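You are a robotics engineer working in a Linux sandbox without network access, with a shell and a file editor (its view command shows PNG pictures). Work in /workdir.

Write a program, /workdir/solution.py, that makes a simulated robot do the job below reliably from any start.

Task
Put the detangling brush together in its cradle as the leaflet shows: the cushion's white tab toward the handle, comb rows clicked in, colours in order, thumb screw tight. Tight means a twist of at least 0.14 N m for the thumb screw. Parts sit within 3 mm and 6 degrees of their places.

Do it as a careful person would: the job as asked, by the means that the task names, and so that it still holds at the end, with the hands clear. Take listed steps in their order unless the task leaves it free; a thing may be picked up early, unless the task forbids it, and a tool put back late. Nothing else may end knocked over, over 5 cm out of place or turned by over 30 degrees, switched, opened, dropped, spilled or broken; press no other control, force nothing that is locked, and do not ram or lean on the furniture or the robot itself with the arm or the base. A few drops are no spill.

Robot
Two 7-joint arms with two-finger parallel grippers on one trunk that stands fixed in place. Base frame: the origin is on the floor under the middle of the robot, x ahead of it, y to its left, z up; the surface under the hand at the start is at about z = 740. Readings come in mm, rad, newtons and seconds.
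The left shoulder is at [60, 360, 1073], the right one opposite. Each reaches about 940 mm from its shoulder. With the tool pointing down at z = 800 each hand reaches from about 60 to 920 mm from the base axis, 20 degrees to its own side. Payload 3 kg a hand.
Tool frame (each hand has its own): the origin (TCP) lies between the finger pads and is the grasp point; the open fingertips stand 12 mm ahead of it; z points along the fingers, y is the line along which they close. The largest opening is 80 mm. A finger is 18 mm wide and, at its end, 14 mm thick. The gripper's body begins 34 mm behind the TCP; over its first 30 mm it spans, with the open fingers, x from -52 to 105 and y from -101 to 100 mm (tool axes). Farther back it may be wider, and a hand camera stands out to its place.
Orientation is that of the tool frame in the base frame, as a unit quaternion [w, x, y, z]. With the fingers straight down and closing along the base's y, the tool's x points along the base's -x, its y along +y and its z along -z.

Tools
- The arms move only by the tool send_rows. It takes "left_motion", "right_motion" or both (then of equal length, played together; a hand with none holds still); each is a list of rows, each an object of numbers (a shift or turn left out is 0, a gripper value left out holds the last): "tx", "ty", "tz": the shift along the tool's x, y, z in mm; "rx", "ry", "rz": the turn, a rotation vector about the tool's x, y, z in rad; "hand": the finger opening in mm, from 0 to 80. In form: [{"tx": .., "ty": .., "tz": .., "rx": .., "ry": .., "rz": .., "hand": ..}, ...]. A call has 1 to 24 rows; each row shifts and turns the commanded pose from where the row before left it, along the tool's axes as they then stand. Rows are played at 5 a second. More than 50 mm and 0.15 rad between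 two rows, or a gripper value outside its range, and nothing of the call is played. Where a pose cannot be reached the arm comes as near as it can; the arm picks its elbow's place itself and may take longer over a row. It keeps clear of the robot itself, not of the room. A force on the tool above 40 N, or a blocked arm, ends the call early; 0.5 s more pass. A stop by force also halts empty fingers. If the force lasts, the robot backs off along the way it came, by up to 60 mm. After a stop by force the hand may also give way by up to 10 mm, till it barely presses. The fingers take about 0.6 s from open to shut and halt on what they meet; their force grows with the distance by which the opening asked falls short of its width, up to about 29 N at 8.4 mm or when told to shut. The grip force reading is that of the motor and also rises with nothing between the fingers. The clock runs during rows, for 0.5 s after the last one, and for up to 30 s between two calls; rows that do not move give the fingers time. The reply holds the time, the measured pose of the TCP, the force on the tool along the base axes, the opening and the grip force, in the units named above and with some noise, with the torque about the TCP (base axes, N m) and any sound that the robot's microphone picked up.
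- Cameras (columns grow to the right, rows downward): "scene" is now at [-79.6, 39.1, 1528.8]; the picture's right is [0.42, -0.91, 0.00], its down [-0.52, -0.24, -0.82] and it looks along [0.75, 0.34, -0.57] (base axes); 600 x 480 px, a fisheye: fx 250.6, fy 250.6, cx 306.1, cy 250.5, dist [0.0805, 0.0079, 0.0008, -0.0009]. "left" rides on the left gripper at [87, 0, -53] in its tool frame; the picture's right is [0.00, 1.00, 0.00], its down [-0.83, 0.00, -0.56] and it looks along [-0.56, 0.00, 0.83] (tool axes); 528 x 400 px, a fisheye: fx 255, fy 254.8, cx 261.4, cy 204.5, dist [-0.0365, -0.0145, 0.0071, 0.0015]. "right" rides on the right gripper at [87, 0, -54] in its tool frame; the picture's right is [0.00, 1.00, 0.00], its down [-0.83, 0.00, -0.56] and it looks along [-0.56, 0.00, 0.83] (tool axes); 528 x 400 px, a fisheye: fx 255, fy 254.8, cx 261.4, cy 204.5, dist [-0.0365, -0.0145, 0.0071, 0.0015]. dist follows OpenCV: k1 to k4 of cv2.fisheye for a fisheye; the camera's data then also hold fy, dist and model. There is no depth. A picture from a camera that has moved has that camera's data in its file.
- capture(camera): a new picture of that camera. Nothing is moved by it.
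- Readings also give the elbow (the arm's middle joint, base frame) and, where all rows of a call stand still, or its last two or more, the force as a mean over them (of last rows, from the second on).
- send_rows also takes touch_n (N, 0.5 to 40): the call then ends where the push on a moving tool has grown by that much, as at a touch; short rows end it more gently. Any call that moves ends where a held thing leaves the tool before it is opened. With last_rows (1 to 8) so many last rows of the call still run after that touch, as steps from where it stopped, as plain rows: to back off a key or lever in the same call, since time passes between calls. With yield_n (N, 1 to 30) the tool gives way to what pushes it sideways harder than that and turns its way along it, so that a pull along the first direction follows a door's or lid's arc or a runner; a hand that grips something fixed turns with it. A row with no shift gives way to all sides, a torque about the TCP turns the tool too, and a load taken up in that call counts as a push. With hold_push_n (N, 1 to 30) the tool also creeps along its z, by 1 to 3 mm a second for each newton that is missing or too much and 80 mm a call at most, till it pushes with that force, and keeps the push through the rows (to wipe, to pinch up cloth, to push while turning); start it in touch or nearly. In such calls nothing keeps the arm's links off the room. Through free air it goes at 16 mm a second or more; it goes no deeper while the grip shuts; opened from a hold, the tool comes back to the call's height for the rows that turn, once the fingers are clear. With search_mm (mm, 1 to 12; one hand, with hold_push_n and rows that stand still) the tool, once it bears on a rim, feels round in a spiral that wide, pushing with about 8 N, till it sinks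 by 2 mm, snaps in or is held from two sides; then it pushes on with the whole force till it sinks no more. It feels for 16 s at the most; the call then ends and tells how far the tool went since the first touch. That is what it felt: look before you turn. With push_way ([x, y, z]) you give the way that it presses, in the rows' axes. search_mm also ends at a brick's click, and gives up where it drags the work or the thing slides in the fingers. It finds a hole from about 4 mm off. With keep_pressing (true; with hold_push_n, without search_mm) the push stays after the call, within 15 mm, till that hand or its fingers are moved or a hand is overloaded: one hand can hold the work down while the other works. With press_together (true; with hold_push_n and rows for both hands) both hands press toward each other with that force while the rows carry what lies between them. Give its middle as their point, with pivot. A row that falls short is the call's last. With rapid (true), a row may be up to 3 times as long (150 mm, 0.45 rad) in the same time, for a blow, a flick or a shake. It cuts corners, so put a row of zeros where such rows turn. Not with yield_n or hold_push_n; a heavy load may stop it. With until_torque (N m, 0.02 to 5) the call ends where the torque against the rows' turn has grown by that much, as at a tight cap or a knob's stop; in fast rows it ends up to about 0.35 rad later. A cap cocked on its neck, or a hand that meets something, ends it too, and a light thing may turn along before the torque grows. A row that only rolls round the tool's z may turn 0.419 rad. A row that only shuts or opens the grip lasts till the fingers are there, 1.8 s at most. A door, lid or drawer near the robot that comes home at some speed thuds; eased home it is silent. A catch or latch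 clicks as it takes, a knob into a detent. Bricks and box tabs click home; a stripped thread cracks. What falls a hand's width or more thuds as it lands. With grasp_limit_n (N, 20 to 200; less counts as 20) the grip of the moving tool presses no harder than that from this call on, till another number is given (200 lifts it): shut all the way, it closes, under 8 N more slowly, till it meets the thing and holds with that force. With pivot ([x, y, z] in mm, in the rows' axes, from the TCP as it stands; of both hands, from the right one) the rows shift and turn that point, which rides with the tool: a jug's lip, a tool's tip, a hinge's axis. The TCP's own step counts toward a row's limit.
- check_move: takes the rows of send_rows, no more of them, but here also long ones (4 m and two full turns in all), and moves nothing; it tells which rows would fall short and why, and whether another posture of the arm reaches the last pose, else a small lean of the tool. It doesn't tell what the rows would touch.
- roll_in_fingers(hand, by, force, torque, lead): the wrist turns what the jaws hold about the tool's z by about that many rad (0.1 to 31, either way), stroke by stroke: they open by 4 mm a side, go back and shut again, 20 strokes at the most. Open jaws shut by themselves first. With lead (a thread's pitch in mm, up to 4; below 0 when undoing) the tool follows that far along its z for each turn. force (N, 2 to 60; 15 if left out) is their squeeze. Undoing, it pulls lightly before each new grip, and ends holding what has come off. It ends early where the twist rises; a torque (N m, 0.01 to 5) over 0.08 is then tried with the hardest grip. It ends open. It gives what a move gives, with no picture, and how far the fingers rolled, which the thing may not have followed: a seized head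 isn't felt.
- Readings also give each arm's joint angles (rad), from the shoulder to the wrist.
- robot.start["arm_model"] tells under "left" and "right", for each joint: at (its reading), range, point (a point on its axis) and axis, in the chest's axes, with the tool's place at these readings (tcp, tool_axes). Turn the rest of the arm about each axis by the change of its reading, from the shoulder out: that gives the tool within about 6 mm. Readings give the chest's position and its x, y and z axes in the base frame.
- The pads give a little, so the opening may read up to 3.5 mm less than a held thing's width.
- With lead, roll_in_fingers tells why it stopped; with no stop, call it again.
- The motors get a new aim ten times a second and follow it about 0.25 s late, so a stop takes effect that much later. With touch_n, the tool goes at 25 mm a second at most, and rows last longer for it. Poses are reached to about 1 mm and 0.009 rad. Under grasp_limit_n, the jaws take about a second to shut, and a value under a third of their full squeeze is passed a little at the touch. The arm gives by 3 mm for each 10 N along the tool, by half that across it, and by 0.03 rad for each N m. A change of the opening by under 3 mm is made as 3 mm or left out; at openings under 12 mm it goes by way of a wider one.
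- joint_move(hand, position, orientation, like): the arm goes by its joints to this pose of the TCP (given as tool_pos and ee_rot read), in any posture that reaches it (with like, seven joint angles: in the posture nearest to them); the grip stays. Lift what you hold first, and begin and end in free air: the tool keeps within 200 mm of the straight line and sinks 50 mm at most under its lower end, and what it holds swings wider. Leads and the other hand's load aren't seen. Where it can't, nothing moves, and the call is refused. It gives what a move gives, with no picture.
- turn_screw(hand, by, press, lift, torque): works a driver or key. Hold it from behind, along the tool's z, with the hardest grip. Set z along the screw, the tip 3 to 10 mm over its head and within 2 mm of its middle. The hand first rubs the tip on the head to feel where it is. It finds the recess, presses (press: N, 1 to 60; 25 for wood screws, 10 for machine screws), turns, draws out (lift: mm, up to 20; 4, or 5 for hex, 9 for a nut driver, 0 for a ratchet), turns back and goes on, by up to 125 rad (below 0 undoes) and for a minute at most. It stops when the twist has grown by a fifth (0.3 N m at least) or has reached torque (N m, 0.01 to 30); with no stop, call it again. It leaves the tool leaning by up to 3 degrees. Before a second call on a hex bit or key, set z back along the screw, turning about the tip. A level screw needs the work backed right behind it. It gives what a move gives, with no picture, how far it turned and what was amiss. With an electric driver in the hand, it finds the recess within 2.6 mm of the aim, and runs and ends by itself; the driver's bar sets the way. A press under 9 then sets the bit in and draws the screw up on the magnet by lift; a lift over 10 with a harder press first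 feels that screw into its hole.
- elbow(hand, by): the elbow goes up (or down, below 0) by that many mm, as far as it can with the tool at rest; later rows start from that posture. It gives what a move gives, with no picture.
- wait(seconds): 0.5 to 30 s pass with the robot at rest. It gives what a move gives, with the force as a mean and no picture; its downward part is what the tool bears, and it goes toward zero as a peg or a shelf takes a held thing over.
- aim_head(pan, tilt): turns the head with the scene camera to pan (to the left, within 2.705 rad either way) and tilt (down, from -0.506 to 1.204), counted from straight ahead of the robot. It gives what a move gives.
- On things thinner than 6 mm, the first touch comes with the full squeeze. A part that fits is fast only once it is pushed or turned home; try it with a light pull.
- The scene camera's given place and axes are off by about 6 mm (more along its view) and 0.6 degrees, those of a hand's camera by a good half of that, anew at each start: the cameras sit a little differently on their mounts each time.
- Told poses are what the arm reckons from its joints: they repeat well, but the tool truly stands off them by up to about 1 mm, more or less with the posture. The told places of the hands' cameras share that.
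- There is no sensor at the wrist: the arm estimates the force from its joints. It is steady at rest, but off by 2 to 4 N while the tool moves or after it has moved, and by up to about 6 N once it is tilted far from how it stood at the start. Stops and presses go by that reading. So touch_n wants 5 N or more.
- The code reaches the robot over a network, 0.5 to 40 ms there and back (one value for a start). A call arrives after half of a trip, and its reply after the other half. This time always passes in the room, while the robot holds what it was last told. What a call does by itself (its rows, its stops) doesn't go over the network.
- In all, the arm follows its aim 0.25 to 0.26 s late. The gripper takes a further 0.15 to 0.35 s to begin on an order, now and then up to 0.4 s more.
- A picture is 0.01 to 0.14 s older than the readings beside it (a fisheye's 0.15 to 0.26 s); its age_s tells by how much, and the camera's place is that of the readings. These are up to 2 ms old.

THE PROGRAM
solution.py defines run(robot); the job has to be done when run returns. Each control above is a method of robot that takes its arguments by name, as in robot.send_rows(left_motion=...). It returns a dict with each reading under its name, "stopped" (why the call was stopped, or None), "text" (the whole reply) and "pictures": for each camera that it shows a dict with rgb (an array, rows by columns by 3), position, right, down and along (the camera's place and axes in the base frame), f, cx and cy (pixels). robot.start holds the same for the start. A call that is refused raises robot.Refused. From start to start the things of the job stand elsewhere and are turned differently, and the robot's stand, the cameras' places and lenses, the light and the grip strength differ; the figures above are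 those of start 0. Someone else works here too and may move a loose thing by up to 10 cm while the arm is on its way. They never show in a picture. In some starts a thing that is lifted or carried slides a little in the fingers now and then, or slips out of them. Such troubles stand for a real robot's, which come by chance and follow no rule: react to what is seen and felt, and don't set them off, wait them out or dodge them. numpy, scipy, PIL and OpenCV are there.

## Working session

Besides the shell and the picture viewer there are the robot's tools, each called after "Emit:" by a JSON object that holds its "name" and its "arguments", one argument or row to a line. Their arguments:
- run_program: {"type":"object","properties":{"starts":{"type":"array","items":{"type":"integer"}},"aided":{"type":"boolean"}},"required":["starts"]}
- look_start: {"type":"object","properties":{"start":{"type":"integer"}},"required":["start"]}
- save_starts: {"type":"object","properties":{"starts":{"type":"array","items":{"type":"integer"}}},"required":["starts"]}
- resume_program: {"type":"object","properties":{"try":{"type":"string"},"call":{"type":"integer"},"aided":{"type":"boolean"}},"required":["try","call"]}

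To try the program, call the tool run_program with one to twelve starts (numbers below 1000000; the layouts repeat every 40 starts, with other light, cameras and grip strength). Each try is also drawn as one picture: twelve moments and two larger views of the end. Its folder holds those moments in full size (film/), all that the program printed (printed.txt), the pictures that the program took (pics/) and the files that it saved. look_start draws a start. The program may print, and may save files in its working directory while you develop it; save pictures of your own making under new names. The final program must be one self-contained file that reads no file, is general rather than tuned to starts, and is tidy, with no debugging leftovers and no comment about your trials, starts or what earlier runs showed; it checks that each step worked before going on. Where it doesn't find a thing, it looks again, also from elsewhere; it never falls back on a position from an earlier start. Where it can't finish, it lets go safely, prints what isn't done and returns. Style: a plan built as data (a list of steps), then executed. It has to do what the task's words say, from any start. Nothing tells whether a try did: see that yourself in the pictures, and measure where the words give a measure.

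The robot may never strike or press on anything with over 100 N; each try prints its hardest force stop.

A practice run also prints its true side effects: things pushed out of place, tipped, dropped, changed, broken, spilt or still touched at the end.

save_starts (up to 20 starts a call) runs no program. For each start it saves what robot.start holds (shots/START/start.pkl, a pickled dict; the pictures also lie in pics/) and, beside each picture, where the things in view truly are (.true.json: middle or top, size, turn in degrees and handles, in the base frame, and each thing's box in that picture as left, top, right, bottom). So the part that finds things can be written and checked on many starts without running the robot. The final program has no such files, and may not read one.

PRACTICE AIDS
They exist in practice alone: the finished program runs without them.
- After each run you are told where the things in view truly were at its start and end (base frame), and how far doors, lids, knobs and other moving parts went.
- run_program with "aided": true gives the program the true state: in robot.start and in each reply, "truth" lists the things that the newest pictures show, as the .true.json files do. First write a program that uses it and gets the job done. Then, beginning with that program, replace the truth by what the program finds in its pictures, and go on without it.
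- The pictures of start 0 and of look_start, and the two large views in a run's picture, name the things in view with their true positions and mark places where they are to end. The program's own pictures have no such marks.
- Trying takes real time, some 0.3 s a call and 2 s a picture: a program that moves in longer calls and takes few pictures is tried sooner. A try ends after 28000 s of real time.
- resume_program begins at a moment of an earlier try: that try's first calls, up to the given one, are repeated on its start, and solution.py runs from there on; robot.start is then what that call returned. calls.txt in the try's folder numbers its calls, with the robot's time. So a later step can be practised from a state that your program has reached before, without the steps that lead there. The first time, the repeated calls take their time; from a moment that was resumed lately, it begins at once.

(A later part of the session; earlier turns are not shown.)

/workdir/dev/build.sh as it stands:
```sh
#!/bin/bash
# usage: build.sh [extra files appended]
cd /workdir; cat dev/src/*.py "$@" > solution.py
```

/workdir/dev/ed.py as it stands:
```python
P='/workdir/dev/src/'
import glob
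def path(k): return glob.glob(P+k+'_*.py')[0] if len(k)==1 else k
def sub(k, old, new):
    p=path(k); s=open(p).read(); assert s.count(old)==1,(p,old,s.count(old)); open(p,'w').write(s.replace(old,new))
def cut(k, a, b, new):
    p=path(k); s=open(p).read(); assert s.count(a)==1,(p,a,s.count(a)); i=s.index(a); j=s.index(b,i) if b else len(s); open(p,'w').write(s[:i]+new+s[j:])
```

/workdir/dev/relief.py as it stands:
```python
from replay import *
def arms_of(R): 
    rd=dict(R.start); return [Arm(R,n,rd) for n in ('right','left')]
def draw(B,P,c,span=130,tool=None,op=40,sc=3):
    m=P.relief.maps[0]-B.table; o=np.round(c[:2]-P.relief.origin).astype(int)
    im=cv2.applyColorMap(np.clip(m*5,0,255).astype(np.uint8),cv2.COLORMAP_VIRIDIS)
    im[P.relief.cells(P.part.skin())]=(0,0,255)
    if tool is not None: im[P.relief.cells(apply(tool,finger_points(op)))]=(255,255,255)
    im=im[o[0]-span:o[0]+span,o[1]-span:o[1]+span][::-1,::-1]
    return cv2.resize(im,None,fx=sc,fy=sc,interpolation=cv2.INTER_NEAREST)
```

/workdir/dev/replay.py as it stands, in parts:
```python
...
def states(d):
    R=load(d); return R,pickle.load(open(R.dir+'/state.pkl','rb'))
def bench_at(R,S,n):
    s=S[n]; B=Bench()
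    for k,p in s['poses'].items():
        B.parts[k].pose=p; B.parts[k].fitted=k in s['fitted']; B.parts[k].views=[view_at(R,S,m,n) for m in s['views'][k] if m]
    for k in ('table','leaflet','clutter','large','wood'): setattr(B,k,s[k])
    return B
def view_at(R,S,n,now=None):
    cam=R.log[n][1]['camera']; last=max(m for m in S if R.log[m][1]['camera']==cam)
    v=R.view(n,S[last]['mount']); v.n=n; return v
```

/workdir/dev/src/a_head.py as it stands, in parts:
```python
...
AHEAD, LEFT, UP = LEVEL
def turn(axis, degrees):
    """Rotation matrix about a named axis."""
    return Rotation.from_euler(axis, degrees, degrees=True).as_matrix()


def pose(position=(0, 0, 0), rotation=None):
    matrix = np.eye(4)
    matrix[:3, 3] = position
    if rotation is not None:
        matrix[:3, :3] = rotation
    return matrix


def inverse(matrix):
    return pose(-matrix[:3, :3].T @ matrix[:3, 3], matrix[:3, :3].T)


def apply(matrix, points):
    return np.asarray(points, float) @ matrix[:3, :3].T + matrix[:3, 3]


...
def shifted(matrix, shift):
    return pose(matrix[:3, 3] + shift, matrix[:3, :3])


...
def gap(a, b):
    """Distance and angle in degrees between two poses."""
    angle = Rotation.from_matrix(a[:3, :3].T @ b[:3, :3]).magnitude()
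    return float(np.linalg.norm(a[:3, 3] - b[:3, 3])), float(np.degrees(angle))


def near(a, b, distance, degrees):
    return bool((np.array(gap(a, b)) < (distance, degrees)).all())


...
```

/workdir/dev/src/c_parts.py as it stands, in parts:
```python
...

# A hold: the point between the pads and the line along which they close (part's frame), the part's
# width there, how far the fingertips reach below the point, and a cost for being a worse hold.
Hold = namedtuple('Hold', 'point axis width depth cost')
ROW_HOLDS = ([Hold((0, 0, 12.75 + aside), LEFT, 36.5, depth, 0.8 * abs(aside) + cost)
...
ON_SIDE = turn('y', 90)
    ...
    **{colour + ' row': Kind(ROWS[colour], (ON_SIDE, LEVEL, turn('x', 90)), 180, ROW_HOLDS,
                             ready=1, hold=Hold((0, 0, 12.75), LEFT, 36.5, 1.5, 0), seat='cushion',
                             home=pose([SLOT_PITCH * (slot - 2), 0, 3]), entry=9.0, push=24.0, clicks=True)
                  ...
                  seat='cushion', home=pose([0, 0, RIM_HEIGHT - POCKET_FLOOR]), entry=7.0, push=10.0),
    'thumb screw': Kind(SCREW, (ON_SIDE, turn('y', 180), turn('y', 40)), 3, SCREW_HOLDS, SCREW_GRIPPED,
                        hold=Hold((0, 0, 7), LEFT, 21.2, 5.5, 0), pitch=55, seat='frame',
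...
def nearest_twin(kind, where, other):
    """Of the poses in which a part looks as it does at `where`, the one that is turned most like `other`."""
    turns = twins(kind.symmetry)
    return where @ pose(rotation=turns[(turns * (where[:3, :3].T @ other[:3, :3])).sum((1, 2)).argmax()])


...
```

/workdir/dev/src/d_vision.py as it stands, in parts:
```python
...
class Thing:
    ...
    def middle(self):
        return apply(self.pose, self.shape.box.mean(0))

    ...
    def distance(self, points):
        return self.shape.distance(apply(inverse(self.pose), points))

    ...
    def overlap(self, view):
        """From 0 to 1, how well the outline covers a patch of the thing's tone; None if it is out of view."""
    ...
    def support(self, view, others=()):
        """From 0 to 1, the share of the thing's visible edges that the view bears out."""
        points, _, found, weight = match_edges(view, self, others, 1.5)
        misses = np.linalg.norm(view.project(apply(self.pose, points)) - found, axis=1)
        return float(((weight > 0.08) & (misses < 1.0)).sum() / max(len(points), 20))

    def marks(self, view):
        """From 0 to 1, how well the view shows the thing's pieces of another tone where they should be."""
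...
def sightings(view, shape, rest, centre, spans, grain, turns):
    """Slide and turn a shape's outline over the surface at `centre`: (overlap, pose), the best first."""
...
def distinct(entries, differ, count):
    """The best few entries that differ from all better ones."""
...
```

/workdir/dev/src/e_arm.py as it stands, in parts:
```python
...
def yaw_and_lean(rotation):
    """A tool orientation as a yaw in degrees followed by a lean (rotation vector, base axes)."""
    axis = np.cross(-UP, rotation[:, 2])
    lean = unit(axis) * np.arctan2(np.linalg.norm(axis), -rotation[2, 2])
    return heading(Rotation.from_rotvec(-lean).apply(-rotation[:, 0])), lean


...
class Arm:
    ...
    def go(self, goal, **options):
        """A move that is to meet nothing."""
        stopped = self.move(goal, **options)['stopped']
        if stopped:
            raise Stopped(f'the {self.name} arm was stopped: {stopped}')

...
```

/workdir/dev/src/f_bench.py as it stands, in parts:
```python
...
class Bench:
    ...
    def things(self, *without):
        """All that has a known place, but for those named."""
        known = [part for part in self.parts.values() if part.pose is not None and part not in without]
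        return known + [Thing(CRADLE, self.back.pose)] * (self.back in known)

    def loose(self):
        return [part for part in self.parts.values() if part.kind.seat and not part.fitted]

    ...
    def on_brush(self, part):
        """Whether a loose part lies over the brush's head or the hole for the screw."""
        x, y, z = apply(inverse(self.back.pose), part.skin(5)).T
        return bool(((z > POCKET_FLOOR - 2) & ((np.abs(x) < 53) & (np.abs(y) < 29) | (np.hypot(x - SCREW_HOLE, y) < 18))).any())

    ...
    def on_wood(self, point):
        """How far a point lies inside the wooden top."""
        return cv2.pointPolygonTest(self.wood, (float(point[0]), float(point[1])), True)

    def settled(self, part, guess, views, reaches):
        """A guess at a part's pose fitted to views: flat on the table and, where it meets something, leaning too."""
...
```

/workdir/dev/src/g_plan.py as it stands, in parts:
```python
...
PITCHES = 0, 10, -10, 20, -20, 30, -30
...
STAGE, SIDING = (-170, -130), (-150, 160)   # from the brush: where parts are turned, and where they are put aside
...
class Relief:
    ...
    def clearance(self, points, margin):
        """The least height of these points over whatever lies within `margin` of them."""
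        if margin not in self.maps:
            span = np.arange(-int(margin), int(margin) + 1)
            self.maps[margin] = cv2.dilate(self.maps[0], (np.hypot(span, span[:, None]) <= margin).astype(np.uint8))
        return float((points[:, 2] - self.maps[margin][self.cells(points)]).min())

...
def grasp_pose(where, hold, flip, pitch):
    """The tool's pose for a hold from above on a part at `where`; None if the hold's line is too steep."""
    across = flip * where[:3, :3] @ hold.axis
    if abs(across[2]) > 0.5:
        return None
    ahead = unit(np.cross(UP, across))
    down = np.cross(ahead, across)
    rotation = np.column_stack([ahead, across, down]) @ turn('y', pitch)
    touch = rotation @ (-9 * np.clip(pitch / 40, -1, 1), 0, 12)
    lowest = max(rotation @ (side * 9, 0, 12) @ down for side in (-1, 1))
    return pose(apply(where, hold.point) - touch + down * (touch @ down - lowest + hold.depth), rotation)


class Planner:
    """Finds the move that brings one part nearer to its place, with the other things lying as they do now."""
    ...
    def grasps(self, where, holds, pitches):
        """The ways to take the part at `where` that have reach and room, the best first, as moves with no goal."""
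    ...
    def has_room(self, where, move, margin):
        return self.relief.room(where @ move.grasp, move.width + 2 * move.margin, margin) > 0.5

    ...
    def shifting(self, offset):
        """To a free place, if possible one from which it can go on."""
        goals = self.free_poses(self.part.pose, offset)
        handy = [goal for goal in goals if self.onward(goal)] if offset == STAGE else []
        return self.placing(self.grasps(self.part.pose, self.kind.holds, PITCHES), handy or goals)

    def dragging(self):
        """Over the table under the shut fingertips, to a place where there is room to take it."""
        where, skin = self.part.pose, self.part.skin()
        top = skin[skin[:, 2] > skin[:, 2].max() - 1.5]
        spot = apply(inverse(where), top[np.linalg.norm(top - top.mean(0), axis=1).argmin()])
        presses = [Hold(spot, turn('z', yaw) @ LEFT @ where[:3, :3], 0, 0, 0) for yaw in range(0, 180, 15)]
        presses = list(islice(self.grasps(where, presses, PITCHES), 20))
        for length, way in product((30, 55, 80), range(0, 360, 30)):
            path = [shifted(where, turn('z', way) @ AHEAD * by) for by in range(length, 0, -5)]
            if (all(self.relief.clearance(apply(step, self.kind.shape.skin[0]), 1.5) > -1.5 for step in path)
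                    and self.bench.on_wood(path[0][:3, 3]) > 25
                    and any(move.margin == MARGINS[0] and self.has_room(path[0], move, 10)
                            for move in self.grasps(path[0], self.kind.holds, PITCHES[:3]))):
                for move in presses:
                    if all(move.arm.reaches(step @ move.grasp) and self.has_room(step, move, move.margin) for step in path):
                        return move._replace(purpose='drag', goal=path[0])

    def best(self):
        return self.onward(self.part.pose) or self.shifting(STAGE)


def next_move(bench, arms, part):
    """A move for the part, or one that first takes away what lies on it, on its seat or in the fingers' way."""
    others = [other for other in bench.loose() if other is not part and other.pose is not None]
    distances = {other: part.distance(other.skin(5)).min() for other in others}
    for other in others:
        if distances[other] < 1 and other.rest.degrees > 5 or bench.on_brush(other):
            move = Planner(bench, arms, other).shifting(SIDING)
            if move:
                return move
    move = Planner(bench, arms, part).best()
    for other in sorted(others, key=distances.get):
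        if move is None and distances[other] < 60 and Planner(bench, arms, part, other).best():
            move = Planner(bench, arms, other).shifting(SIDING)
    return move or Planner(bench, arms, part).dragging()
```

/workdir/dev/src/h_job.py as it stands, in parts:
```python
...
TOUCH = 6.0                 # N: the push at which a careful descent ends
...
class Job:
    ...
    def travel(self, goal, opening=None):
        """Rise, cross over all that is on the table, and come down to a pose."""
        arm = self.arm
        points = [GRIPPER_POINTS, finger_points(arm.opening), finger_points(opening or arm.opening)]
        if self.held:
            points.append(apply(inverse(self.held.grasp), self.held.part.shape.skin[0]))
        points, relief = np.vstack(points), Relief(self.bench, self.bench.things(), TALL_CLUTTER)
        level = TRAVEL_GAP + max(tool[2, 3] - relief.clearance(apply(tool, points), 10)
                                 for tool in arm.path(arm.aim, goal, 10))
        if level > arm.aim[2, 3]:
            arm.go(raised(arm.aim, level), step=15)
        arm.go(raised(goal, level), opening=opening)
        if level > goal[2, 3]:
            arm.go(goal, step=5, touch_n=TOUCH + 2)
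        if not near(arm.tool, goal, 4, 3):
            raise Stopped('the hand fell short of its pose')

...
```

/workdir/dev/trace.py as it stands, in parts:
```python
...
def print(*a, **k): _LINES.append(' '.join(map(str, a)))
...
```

View /workdir/pics/m.png

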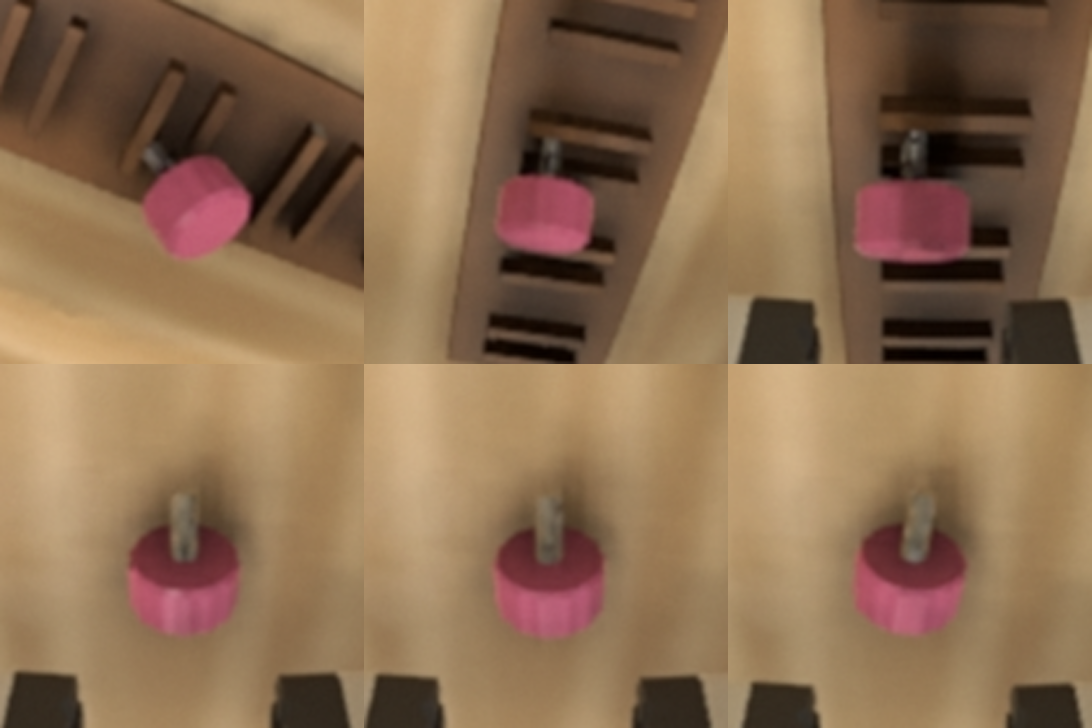

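```bash
cd /workdir; grep -n "thumb screw" runs/020_start19/trace.txt | cut -c1-200 | head -60; ./py - <<'E'
from replay import *
R,S=states('020_start19')
last=None
for n in sorted(S):
    t=S[n]['truth'].get('thumb screw')
    if t and t!=last and n>480: print(n,{k:v for k,v in t.items() if k not in('box','name')})
    last=t
E
```

```text
13:     thumb screw [764.5  -4.4 758.1] r0/1 ov 0.86 sup 0.48 nv3 err [-4.5  6.6  2.1] ttilt 37
88:   #470 inspect -> thumb screw [769.1 -11.8 757.2] r2/5 ov 0.85 sup 0.51 nv3 err [ 0.1 -0.8  1.2] ttilt 37
89:#470 t743 approach shift right w21.2 m5.0 lean 0 thumb screw [769.1 -11.8 757.2] r2/5 ov 0.85 sup 0.51 nv3 err [ 0.1 -0.8  1.2] ttilt 37
91:#484 t768 approach shift right w21.2 m5.0 lean 0 thumb screw [ 452.2 -111.2  752.8] r2/0  err [ 2.2 -4.2  1.8] ttilt 90
92:   #489 approach -> REPLAN thumb screw [ 450.9 -105.1  752.8] r2/0 ov 0.62 sup 0.33 nv1 err [0.9 1.9 1.8] ttilt 90
93:#489 t772 approach shift right w21.2 m5.0 lean 0 thumb screw [ 450.9 -105.1  752.8] r2/0 ov 0.62 sup 0.33 nv1 err [0.9 1.9 1.8] ttilt 90
95:#504 t792 approach shift right w21.2 m5.0 lean 0 thumb screw [ 452.2 -111.2  752.8] r2/0  err [1.2 2.8 1.8] ttilt 90
97:#519 t811 approach shift right w21.2 m5.0 lean 0 thumb screw [ 452.2 -111.2  752.8] r2/0  err [2.2 2.8 1.8] ttilt 90
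100:#534 t831 approach shift right w21.2 m5.0 lean 0 thumb screw [ 452.2 -111.2  752.8] r2/0  err [0.2 3.8 1.8] ttilt 90
101:   #539 approach -> REPLAN thumb screw [ 451.9 -111.3  752.8] r2/0 ov 0.60 sup 0.28 nv1 err [-0.1  3.7  1.8] ttilt 90
102:#539 t836 approach shift right w21.2 m5.0 lean 0 thumb screw [ 451.9 -111.3  752.8] r2/0 ov 0.60 sup 0.28 nv1 err [-0.1  3.7  1.8] ttilt 90
105:#554 t856 approach shift right w21.2 m5.0 lean 0 thumb screw [ 452.2 -111.2  752.8] r2/0  err [0.2 2.8 1.8] ttilt 90
107:#569 t875 approach shift right w21.2 m5.0 lean 0 thumb screw [ 452.2 -111.2  752.8] r2/0  err [-1.8  0.8  1.8] ttilt 90
109:#584 t894 approach shift right w21.2 m5.0 lean 0 thumb screw [ 452.2 -111.2  752.8] r2/0  err [1.2 1.8 1.8] ttilt 90
111:#599 t913 approach shift right w21.2 m5.0 lean 0 thumb screw [ 452.2 -111.2  752.8] r2/0  err [0.2 2.8 1.8] ttilt 90
114:#614 t933 approach shift right w21.2 m5.0 lean 0 thumb screw [ 452.2 -111.2  752.8] r2/0  err [-1.8  1.8  1.8] ttilt 90
116:#629 t952 approach shift right w21.2 m5.0 lean 0 thumb screw [ 452.2 -111.2  752.8] r2/0  err [0.2 1.8 1.8] ttilt 90
118:set the thumb screw in its hole: the thumb screw did not get to its place
120:#645 t972 approach shift right w21.2 m5.0 lean 0 thumb screw [ 452.2 -111.2  752.8] r2/0  err [1.2 0.8 1.8] ttilt 90
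122:#659 t990 approach shift right w21.2 m5.0 lean 0 thumb screw [ 452.2 -111.2  752.8] r2/0  err [0.2 0.8 1.8] ttilt 90
124:#674 t1009 approach shift right w21.2 m5.0 lean 0 thumb screw [ 452.2 -111.2  752.8] r2/0  err [0.2 1.8 1.8] ttilt 90
127:#689 t1028 approach shift right w21.2 m5.0 lean 0 thumb screw [ 452.2 -111.2  752.8] r2/0  err [2.2 1.8 1.8] ttilt 90
129:#704 t1047 approach shift right w21.2 m5.0 lean 0 thumb screw [ 452.2 -111.2  752.8] r2/0  err [-0.8  1.8  1.8] ttilt 90
131:#719 t1066 approach shift right w21.2 m5.0 lean 0 thumb screw [ 452.2 -111.2  752.8] r2/0  err [0.2 2.8 1.8] ttilt 90
133:#734 t1086 approach shift right w21.2 m5.0 lean 0 thumb screw [ 452.2 -111.2  752.8] r2/0  err [-2.8  1.8  1.8] ttilt 90
134:   #739 approach -> REPLAN thumb screw [ 455.1 -111.3  752.8] r2/0 ov 0.65 sup 0.42 nv1 err [0.1 1.7 1.8] ttilt 90
135:#739 t1090 approach shift right w21.2 m5.0 lean 0 thumb screw [ 455.1 -111.3  752.8] r2/0 ov 0.65 sup 0.42 nv1 err [0.1 1.7 1.8] ttilt 90
136:   #744 approach -> REPLAN thumb screw [ 454.5 -109.8  752.8] r2/0 ov 0.60 sup 0.38 nv2 err [-0.5  3.2  1.8] ttilt 90
137:#744 t1095 approach shift right w21.2 m5.0 lean 0 thumb screw [ 454.5 -109.8  752.8] r2/0 ov 0.60 sup 0.38 nv2 err [-0.5  3.2  1.8] ttilt 90
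138:   #749 approach -> REPLAN thumb screw [ 455.2 -110.3  752.8] r2/0 ov 0.64 sup 0.34 nv3 err [0.2 2.7 1.8] ttilt 90
139:#749 t1100 approach shift right w21.2 m5.0 lean 0 thumb screw [ 455.2 -110.3  752.8] r2/0 ov 0.64 sup 0.34 nv3 err [0.2 2.7 1.8] ttilt 90
142:#764 t1120 approach shift right w21.2 m5.0 lean 0 thumb screw [ 452.2 -111.2  752.8] r2/0  err [1.2 2.8 1.8] ttilt 90
144:#779 t1139 approach shift right w21.2 m5.0 lean 0 thumb screw [ 452.2 -111.2  752.8] r2/0  err [-0.8  1.8  1.8] ttilt 90
146:#794 t1158 approach shift right w21.2 m5.0 lean 0 thumb screw [ 452.2 -111.2  752.8] r2/0  err [1.2 2.8 1.8] ttilt 90
148:#809 t1177 approach shift right w21.2 m5.0 lean 0 thumb screw [ 452.2 -111.2  752.8] r2/0  err [-1.8  3.8  1.8] ttilt 90
151:set the thumb screw in its hole: the thumb screw did not get to its place
153:#825 t1198 approach shift right w21.2 m5.0 lean 0 thumb screw [ 452.2 -111.2  752.8] r2/0  err [1.2 2.8 1.8] ttilt 90
155:#839 t1216 approach shift right w21.2 m5.0 lean 0 thumb screw [ 452.2 -111.2  752.8] r2/0  err [-1.8  2.8  1.8] ttilt 90
157:#854 t1236 approach shift right w21.2 m5.0 lean 0 thumb screw [ 452.2 -111.2  752.8] r2/0  err [-1.8  2.8  1.8] ttilt 90
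159:#869 t1256 approach shift right w21.2 m5.0 lean 0 thumb screw [ 452.2 -111.2  752.8] r2/0  err [6.2 2.8 1.8] ttilt 90
160:   #874 approach -> REPLAN thumb screw [ 445.5 -112.9  752.8] r2/0 ov 0.67 sup 0.31 nv1 err [-0.5  1.1  1.8] ttilt 90
161:#874 t1260 approach shift right w21.2 m5.0 lean 0 thumb screw [ 445.5 -112.9  752.8] r2/0 ov 0.67 sup 0.31 nv1 err [-0.5  1.1  1.8] ttilt 90
162:   #879 approach -> REPLAN thumb screw [ 446.  -111.8  752.8] r2/0 ov 0.66 sup 0.38 nv2 err [-0.   2.2  1.8] ttilt 90
163:#879 t1265 approach shift right w21.2 m5.0 lean 0 thumb screw [ 446.  -111.8  752.8] r2/0 ov 0.66 sup 0.38 nv2 err [-0.   2.2  1.8] ttilt 90
164:   #884 approach -> REPLAN thumb screw [ 445.9 -112.7  752.8] r2/0 ov 0.64 sup 0.29 nv3 err [-0.1  1.3  1.8] ttilt 90
165:#884 t1270 approach shift right w21.2 m5.0 lean 0 thumb screw [ 445.9 -112.7  752.8] r2/0 ov 0.64 sup 0.29 nv3 err [-0.1  1.3  1.8] ttilt 90
167:#899 t1290 approach shift right w21.2 m5.0 lean 0 thumb screw [ 452.2 -111.2  752.8] r2/0  err [-1.8  2.8  1.8] ttilt 90
169:#914 t1309 approach shift right w21.2 m5.0 lean 0 thumb screw [ 452.2 -111.2  752.8] r2/0  err [1.2 2.8 1.8] ttilt 90
172:#929 t1329 approach shift right w21.2 m5.0 lean 0 thumb screw [ 452.2 -111.2  752.8] r2/0  err [2.2 2.8 1.8] ttilt 90
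173:   #934 approach -> REPLAN thumb screw [ 449.7 -112.3  752.8] r2/0 ov 0.68 sup 0.32 nv1 err [-0.3  1.7  1.8] ttilt 90
174:#934 t1333 approach shift right w21.2 m5.0 lean 0 thumb screw [ 449.7 -112.3  752.8] r2/0 ov 0.68 sup 0.32 nv1 err [-0.3  1.7  1.8] ttilt 90
176:#949 t1353 approach shift right w21.2 m5.0 lean 0 thumb screw [ 452.2 -111.2  752.8] r2/0  err [1.2 1.8 1.8] ttilt 90
178:#964 t1372 approach shift right w21.2 m5.0 lean 0 thumb screw [ 452.2 -111.2  752.8] r2/0  err [3.2 2.8 1.8] ttilt 90
179:   #969 approach -> REPLAN thumb screw [ 449.1 -112.   752.8] r2/0 ov 0.65 sup 0.28 nv1 err [0.1 2.  1.8] ttilt 90
180:#969 t1376 approach shift right w21.2 m5.0 lean 0 thumb screw [ 449.1 -112.   752.8] r2/0 ov 0.65 sup 0.28 nv1 err [0.1 2.  1.8] ttilt 90
182:set the thumb screw in its hole: the thumb screw did not get to its place
184:#985 t1397 approach shift right w21.2 m5.0 lean 0 thumb screw [ 452.2 -111.2  752.8] r2/0  err [1.2 3.8 1.8] ttilt 90
186:#999 t1415 approach shift right w21.2 m5.0 lean 0 thumb screw [ 452.2 -111.2  752.8] r2/0  err [2.2 1.8 1.8] ttilt 90
188:#1014 t1434 approach shift right w21.2 m5.0 lean 0 thumb screw [ 452.2 -111.2  752.8] r2/0  err [0.2 2.8 1.8] ttilt 90
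190:#1029 t1454 approach shift right w21.2 m5.0 lean 0 thumb screw [ 452.2 -111.2  752.8] r2/0  err [0.2 1.8 1.8] ttilt 90
489 {'centre': [450.0, -107.0, 751.0], 'size': [22.0, 22.0, 28.0], 'yaw': -176.0, 'tilt': 90, 'foot_top_z': [736.0, 766.0]}
509 {'centre': [451.0, -114.0, 751.0], 'size': [22.0, 22.0, 28.0], 'yaw': 180.0, 'tilt': 90, 'foot_top_z': [737.0, 766.0]}
524 {'centre': [450.0, -114.0, 751.0], 'size': [22.0, 22.0, 28.0], 'yaw': -179.0, 'tilt': 90, 'foot_top_z': [739.0, 764.0]}
539 {'centre': [452.0, -115.0, 751.0], 'size': [22.0, 22.0, 28.0], 'yaw': 172.0, 'tilt': 90, 'foot_top_z': [738.0, 764.0]}
559 {'centre': [452.0, -114.0, 751.0], 'size': [22.0, 22.0, 28.0], 'yaw': -179.0, 'tilt': 90, 'foot_top_z': [738.0, 764.0]}
574 {'centre': [454.0, -112.0, 751.0], 'size': [22.0, 22.0, 28.0], 'yaw': 179.0, 'tilt': 90, 'foot_top_z': [736.0, 766.0]}
589 {'centre': [451.0, -113.0, 751.0], 'size': [22.0, 22.0, 28.0], 'yaw': 179.0, 'tilt': 90, 'foot_top_z': [737.0, 765.0]}
604 {'centre': [452.0, -114.0, 751.0], 'size': [22.0, 22.0, 28.0], 'yaw': 179.0, 'tilt': 90, 'foot_top_z': [738.0, 764.0]}
619 {'centre': [454.0, -113.0, 751.0], 'size': [22.0, 22.0, 28.0], 'yaw': -179.0, 'tilt': 90, 'foot_top_z': [737.0, 765.0]}
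634 {'centre': [452.0, -113.0, 751.0], 'size': [22.0, 22.0, 28.0], 'yaw': -180.0, 'tilt': 90, 'foot_top_z': [736.0, 766.0]}
649 {'centre': [451.0, -112.0, 751.0], 'size': [22.0, 22.0, 28.0], 'yaw': -180.0, 'tilt': 90, 'foot_top_z': [736.0, 766.0]}
664 {'centre': [452.0, -112.0, 751.0], 'size': [22.0, 22.0, 28.0], 'yaw': -180.0, 'tilt': 90, 'foot_top_z': [736.0, 766.0]}
679 {'centre': [452.0, -113.0, 751.0], 'size': [22.0, 22.0, 28.0], 'yaw': -179.0, 'tilt': 90, 'foot_top_z': [736.0, 766.0]}
694 {'centre': [450.0, -113.0, 751.0], 'size': [22.0, 22.0, 28.0], 'yaw': -180.0, 'tilt': 90, 'foot_top_z': [738.0, 764.0]}
709 {'centre': [453.0, -113.0, 751.0], 'size': [22.0, 22.0, 28.0], 'yaw': -179.0, 'tilt': 90, 'foot_top_z': [738.0, 764.0]}
724 {'centre': [452.0, -114.0, 751.0], 'size': [22.0, 22.0, 28.0], 'yaw': -180.0, 'tilt': 90, 'foot_top_z': [738.0, 764.0]}
739 {'centre': [455.0, -113.0, 751.0], 'size': [22.0, 22.0, 28.0], 'yaw': -180.0, 'tilt': 90, 'foot_top_z': [737.0, 765.0]}
769 {'centre': [451.0, -114.0, 751.0], 'size': [22.0, 22.0, 28.0], 'yaw': -179.0, 'tilt': 90, 'foot_top_z': [738.0, 764.0]}
784 {'centre': [453.0, -113.0, 751.0], 'size': [22.0, 22.0, 28.0], 'yaw': 180.0, 'tilt': 90, 'foot_top_z': [737.0, 765.0]}
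799 {'centre': [451.0, -114.0, 751.0], 'size': [22.0, 22.0, 28.0], 'yaw': -180.0, 'tilt': 90, 'foot_top_z': [738.0, 764.0]}
814 {'centre': [454.0, -115.0, 751.0], 'size': [22.0, 22.0, 28.0], 'yaw': -178.0, 'tilt': 90, 'foot_top_z': [737.0, 765.0]}
829 {'centre': [451.0, -114.0, 751.0], 'size': [22.0, 22.0, 28.0], 'yaw': -180.0, 'tilt': 90, 'foot_top_z': [737.0, 765.0]}
844 {'centre': [454.0, -114.0, 751.0], 'size': [22.0, 22.0, 28.0], 'yaw': -179.0, 'tilt': 90, 'foot_top_z': [737.0, 765.0]}
859 {'centre': [454.0, -114.0, 751.0], 'size': [22.0, 22.0, 28.0], 'yaw': -180.0, 'tilt': 90, 'foot_top_z': [737.0, 765.0]}
874 {'centre': [446.0, -114.0, 751.0], 'size': [22.0, 22.0, 28.0], 'yaw': 179.0, 'tilt': 90, 'foot_top_z': [738.0, 764.0]}
904 {'centre': [454.0, -114.0, 751.0], 'size': [22.0, 22.0, 28.0], 'yaw': -179.0, 'tilt': 90, 'foot_top_z': [739.0, 763.0]}
919 {'centre': [451.0, -114.0, 751.0], 'size': [22.0, 22.0, 28.0], 'yaw': 180.0, 'tilt': 90, 'foot_top_z': [738.0, 764.0]}
934 {'centre': [450.0, -114.0, 751.0], 'size': [22.0, 22.0, 28.0], 'yaw': 170.0, 'tilt': 90, 'foot_top_z': [737.0, 765.0]}
954 {'centre': [451.0, -113.0, 751.0], 'size': [22.0, 22.0, 28.0], 'yaw': -179.0, 'tilt': 90, 'foot_top_z': [738.0, 764.0]}
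969 {'centre': [449.0, -114.0, 751.0], 'size': [22.0, 22.0, 28.0], 'yaw': -180.0, 'tilt': 90, 'foot_top_z': [736.0, 766.0]}
989 {'centre': [451.0, -115.0, 751.0], 'size': [22.0, 22.0, 28.0], 'yaw': -178.0, 'tilt': 90, 'foot_top_z': [736.0, 766.0]}
1004 {'centre': [450.0, -113.0, 751.0], 'size': [22.0, 22.0, 28.0], 'yaw': -180.0, 'tilt': 90, 'foot_top_z': [736.0, 767.0]}
1019 {'centre': [452.0, -114.0, 751.0], 'size': [22.0, 22.0, 28.0], 'yaw': -180.0, 'tilt': 90, 'foot_top_z': [736.0, 766.0]}
1034 {'centre': [452.0, -113.0, 751.0], 'size': [22.0, 22.0, 28.0], 'yaw': -180.0, 'tilt': 90, 'foot_top_z': [736.0, 766.0]}
1049 {'centre': [452.0, -114.0, 751.0], 'size': [22.0, 22.0, 28.0], 'yaw': -180.0, 'tilt': 90, 'foot_top_z': [736.0, 766.0]}
1079 {'centre': [452.0, -115.0, 751.0], 'size': [22.0, 22.0, 28.0], 'yaw': -179.0, 'tilt': 90, 'foot_top_z': [736.0, 766.0]}
1094 {'centre': [449.0, -112.0, 751.0], 'size': [22.0, 22.0, 28.0], 'yaw': 180.0, 'tilt': 90, 'foot_top_z': [737.0, 765.0]}
1109 {'centre': [453.0, -113.0, 751.0], 'size': [22.0, 22.0, 28.0], 'yaw': -180.0, 'tilt': 90, 'foot_top_z': [736.0, 766.0]}
1124 {'centre': [458.0, -113.0, 751.0], 'size': [22.0, 22.0, 28.0], 'yaw': -180.0, 'tilt': 90, 'foot_top_z': [736.0, 766.0]}
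1149 {'centre': [453.0, -114.0, 751.0], 'size': [22.0, 22.0, 28.0], 'yaw': 180.0, 'tilt': 90, 'foot_top_z': [737.0, 765.0]}
1164 {'centre': [450.0, -114.0, 751.0], 'size': [22.0, 22.0, 28.0], 'yaw': -180.0, 'tilt': 90, 'foot_top_z': [737.0, 766.0]}
1179 {'centre': [451.0, -115.0, 751.0], 'size': [22.0, 22.0, 28.0], 'yaw': -179.0, 'tilt': 90, 'foot_top_z': [737.0, 765.0]}
1199 {'centre': [451.0, -114.0, 751.0], 'size': [22.0, 22.0, 28.0], 'yaw': 179.0, 'tilt': 90, 'foot_top_z': [736.0, 766.0]}
1214 {'centre': [453.0, -114.0, 751.0], 'size': [22.0, 22.0, 28.0], 'yaw': -180.0, 'tilt': 90, 'foot_top_z': [736.0, 766.0]}
1229 {'centre': [453.0, -113.0, 751.0], 'size': [22.0, 22.0, 28.0], 'yaw': 179.0, 'tilt': 90, 'foot_top_z': [737.0, 766.0]}
1244 {'centre': [452.0, -114.0, 751.0], 'size': [22.0, 22.0, 28.0], 'yaw': -180.0, 'tilt': 90, 'foot_top_z': [738.0, 764.0]}
1259 {'centre': [455.0, -113.0, 751.0], 'size': [22.0, 22.0, 28.0], 'yaw': -180.0, 'tilt': 90, 'foot_top_z': [739.0, 763.0]}
1276 {'centre': [641.0, -46.0, 817.0], 'size': [22.0, 22.0, 28.0], 'yaw': -176.0, 'tilt': 0, 'foot_top_z': [803.0, 830.0]}
1280 {'centre': [640.0, -45.0, 789.0], 'size': [22.0, 22.0, 28.0], 'yaw': -176.0, 'tilt': 0, 'foot_top_z': [775.0, 803.0]}
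1287 {'centre': [641.0, -46.0, 773.0], 'size': [22.0, 22.0, 28.0], 'yaw': -175.0, 'tilt': 0, 'foot_top_z': [760.0, 787.0]}
1354 {'centre': [641.0, -46.0, 769.0], 'size': [22.0, 22.0, 28.0], 'yaw': 169.0, 'tilt': 0, 'foot_top_z': [755.0, 782.0]}
```

```bash
cd /workdir; ./py - <<'E'
from replay import *
R,S=states('020_start19')
for n in (489,539):
    B=bench_at(R,S,n); v=view_at(R,S,n); p=B.parts['thumb screw']
    print(n,S[n]['caller'],p.middle.round(1))
    centre=np.array([*p.middle[:2],B.table]); span=np.ptp(p.shape.box,axis=0).max()/2+30
    ims=[];lab=[]
    for k,(rest,count) in enumerate(zip(p.kind.rests,(3,2,2))):
        for ov,g in distinct(sightings(v,p.shape,rest,centre,(span,span),span/40,6),lambda a,b: gap(nearest_twin(p.kind,a[1],b[1]),b[1])[1]>40,count):
            for t in B.settled(p,g,[v],(6,4,2.5,1.5)):
                print(k,round(ov,2),t.middle.round(1),t.pose[:3,2].round(2),'ov %.2f sup %.2f marks %.2f'%(t.overlap(v) or 0,t.support(v,B.things(p)),t.marks(v)))
E
```

```text
489 approach [ 452.2 -111.2  752.8]
0 0.65 [456.3 -94.3 751.2] [-0.86 -0.52 -0.  ] ov 0.60 sup 0.20 marks 0.00
0 0.65 [ 443.  -102.1  751.2] [ 0.86  0.5  -0.  ] ov 0.60 sup 0.19 marks 0.00
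0 0.64 [444.5 -91.8 751.2] [ 0.72 -0.7  -0.  ] ov 0.58 sup 0.18 marks 0.00
1 0.64 [449.9 -94.1 754.6] [ 0. -0. -1.] ov 0.58 sup 0.39 marks 0.00
2 0.63 [ 450.9 -105.1  752.8] [-0.07  0.64  0.77] ov 0.62 sup 0.33 marks 0.28
2 0.59 [ 450.2 -102.6  752.8] [ 0.   -0.64  0.77] ov 0.50 sup 0.35 marks 0.00
539 approach [ 452.2 -111.2  752.8]
0 0.64 [ 447.4 -111.7  751.2] [ 0.68  0.74 -0.  ] ov 0.60 sup 0.18 marks 0.00
0 0.64 [ 446.8 -102.5  751.2] [ 0.8 -0.6 -0. ] ov 0.61 sup 0.24 marks 0.00
0 0.64 [ 457.9 -100.3  751.2] [-0.68 -0.73 -0.  ] ov 0.60 sup 0.19 marks 0.00
1 0.64 [ 453.2 -103.2  754.6] [-0. -0. -1.] ov 0.60 sup 0.28 marks 0.00
2 0.64 [ 452.6 -113.5  752.8] [-0.03  0.64  0.77] ov 0.65 sup 0.22 marks 0.26
2 0.58 [ 452.5 -110.   752.8] [-0.   -0.64  0.77] ov 0.52 sup 0.37 marks 0.00
```

```bash
cd /workdir; cp -r dev/src dev/src_v2; ./py - <<'E'
from ed import *
# 1: lead of the fit hold
sub('c',"""# A hold: the point between the pads and the line along which they close (part's frame), the part's
# width there, how far the fingertips reach below the point, and a cost for being a worse hold.
Hold = namedtuple('Hold', 'point axis width depth cost')""","""# A hold: the point between the pads and the line along which they close (part's frame), the part's width there,
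# how far the fingertips reach below the point, a cost for being a worse hold, and a shift toward the camera's side.
Hold = namedtuple('Hold', 'point axis width depth cost lead', defaults=(0.0,))""")
sub('c',"hold=Hold((0, 0, 12.75), LEFT, 36.5, 1.5, 0), seat","hold=Hold((0, 0, 12.75), LEFT, 36.5, 1.5, 0, 2.5), seat")
sub('g',"return pose(apply(where, hold.point) - touch + down * (touch @ down - lowest + hold.depth), rotation)",
 "return pose(apply(where, hold.point) + ahead * hold.lead - touch + down * (touch @ down - lowest + hold.depth), rotation)")
# 3: no third rest for the screw
sub('c',"(ON_SIDE, turn('y', 180), turn('y', 40))","(ON_SIDE, turn('y', 180))")
# 4
sub('h',"""        if not near(arm.tool, goal, 4, 3):
            raise""","""        if not near(arm.tool, goal, 2, 1.5):
            arm.go(goal, step=2, rest=2, touch_n=TOUCH + 2)
        if not near(arm.tool, goal, 4, 3):
            raise""")
E
./py - <<'E'
from relief import *
R,S=states('020_start10'); n=max(S); B=bench_at(R,S,n); arms=arms_of(R); p=B.parts['cushion']
P=Planner(B,arms,p)
print(p.pose.round(2), p.rest.degrees, S[n]['truth']['brush cushion'])
im=draw(B,P,p.middle,150)
v=view_at(R,S,n)
a=np.clip(v.rgb[...,::-1],0,255).astype(np.uint8); a=cv2.resize(a,(1188,900))
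cv2.imwrite('pics/m.png',np.hstack([im,a]))
print(B.on_wood(p.middle), B.leaflet)
E
```

```text
[[ -0.24   0.97   0.   788.92]
 [ -0.97  -0.24   0.   -76.55]
 [  0.    -0.     1.   740.6 ]
 [  0.     0.     0.     1.  ]] 0.0001834461376314571 {'name': 'brush cushion', 'centre': [787.0, -78.0, 746.0], 'size': [92.0, 45.0, 12.0], 'yaw': -104.0, 'tilt': 0, 'foot_top_z': [740.0, 752.0]}
81.02772485380416 (array([ 840.70849573, -131.23692851]), array([0.9999873 , 0.00503416]))
```

View /workdir/pics/m.png

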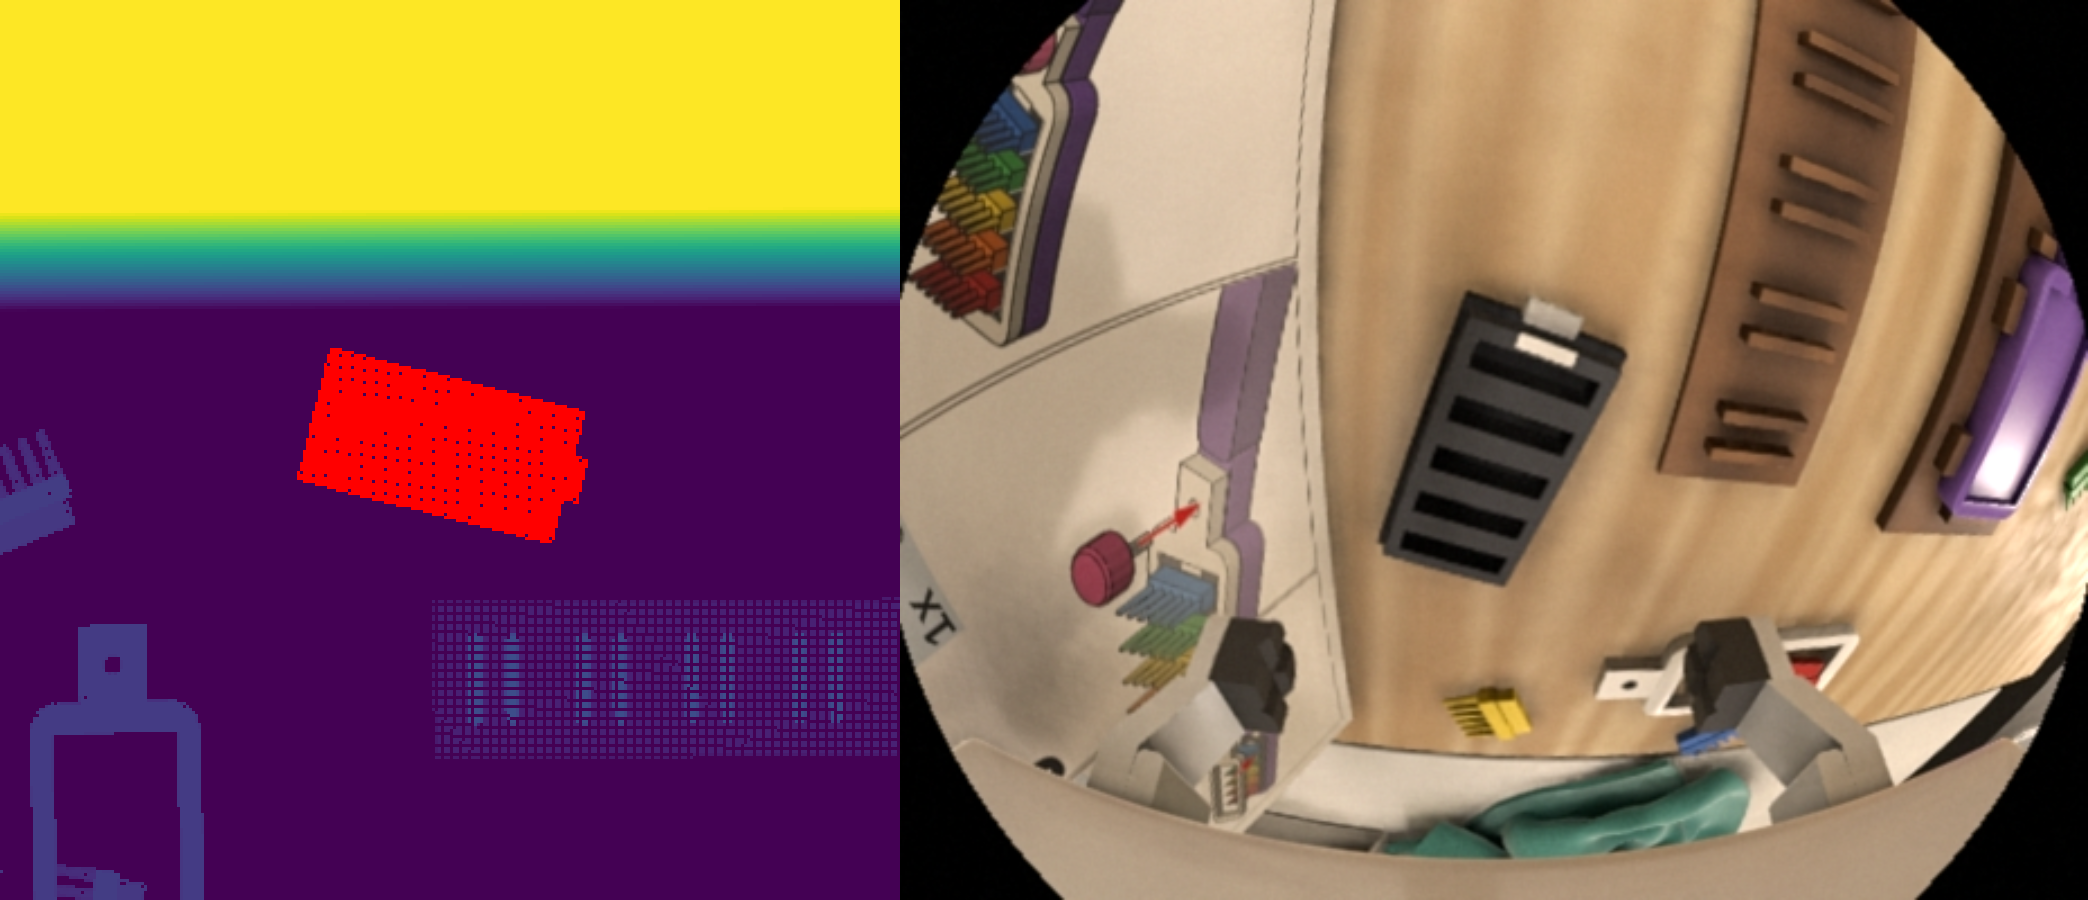

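```bash
cd /workdir; ./py - <<'E'
from relief import *
R,S=states('020_start10'); n=max(S); B=bench_at(R,S,n); arms=arms_of(R); p=B.parts['cushion']
self=P=Planner(B,arms,p)
where, skin = self.part.pose, self.part.skin()
top = skin[skin[:, 2] > skin[:, 2].max() - 1.5]
spot = apply(inverse(where), top[np.linalg.norm(top - top.mean(0), axis=1).argmin()])
print(spot)
presses = [Hold(spot, turn('z', yaw) @ LEFT @ where[:3, :3], 0, 0, 0) for yaw in range(0, 180, 15)]
presses = list(islice(self.grasps(where, presses, PITCHES), 20))
print(len(presses),[(m.arm.name,m.margin,round(yaw_and_lean((where@m.grasp)[:3,:3])[0])) for m in presses])
for length, way in product((30, 55, 80,110), range(0, 360, 15)):
    path = [shifted(where, turn('z', way) @ AHEAD * by) for by in range(length, 0, -5)]
    a=all(self.relief.clearance(apply(step, self.kind.shape.skin[0]), 1.5) > -1.5 for step in path)
    if a:
        g=list(self.grasps(path[0], self.kind.holds, PITCHES[:3]))
        print(length,way,len(g),[(m.margin,self.has_room(path[0],m,10)) for m in g[:3]])
E
```

```text
[ 4.17355767  0.         11.88911765]
20 [('right', 5.0, 15), ('right', 5.0, 0), ('right', 5.0, -15), ('right', 5.0, 30), ('right', 5.0, 15), ('right', 5.0, 0), ('right', 5.0, -15), ('right', 5.0, -30), ('right', 5.0, -180), ('right', 3.5, 15), ('right', 3.5, 0), ('right', 3.5, -15), ('right', 5.0, 30), ('right', 5.0, 15), ('right', 5.0, 0), ('right', 5.0, -15), ('right', 5.0, 150), ('right', 5.0, -30), ('right', 5.0, 165), ('right', 5.0, 180)]
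30 75 0 []
30 90 0 []
30 105 0 []
30 120 0 []
30 240 0 []
30 255 0 []
30 270 0 []
30 285 0 []
55 90 0 []
55 105 0 []
55 255 0 []
55 270 0 []
80 270 0 []
110 270 0 []
```

```bash
cd /workdir; ./py - <<'E'
from ed import *
sub('g',"product((30, 55, 80), range(0, 360, 30))","product((30, 55, 80, 110), range(0, 360, 15))")
cut('g',"def next_move(",None,'''def next_move(bench, arms, part):
    """A move for the part, or one that first takes away what lies on it, on its seat or in the way."""
    def put_aside(parts):
        return next(filter(None, (Planner(bench, arms, other).shifting(SIDING) for other in parts)), None)

    distances = {other: part.distance(other.skin(5)).min() for other in bench.loose()
                 if other is not part and other.pose is not None}
    others, planner = sorted(distances, key=distances.get), Planner(bench, arms, part)
    return (put_aside(other for other in others if distances[other] < 1 and other.rest.degrees > 5 or bench.on_brush(other))
            or planner.best()
            or put_aside(other for other in others if distances[other] < 60 and Planner(bench, arms, part, other).best())
            or planner.dragging()
            or put_aside(other for other in others if distances[other] < 120))
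''')
E
./py - <<'E'
from relief import *
import time
R,S=states('020_start10'); n=max(S); B=bench_at(R,S,n); arms=arms_of(R); p=B.parts['cushion']
for i in range(5):
    t=time.time(); m=next_move(B,arms,p); print(m and (m.purpose,m.part.name,m.arm.name,m.origin[:3,3].round(),m.goal[:3,3].round()),time.time()-t)
    if not m: break
    m.part.pose=m.goal
    if m.purpose=='fit': break
E
dev/build.sh dev/trace.py
```

```text
('shift', 'frame', 'right', array([652.,  31., 741.]), array([433.,  56., 741.])) 1.3875672817230225
('shift', 'yellow row', 'left', array([757.,  60., 745.]), array([390., -67., 745.])) 0.9789695739746094
('drag', 'cushion', 'right', array([789., -77., 741.]), array([760.,  30., 741.])) 0.9302828311920166
('shift', 'cushion', 'right', array([760.,  30., 741.]), array([ 422., -300.,  741.])) 0.35184192657470703
('fit', 'cushion', 'right', array([ 422., -300.,  741.]), array([ 592., -133.,  758.])) 0.17660069465637207
```

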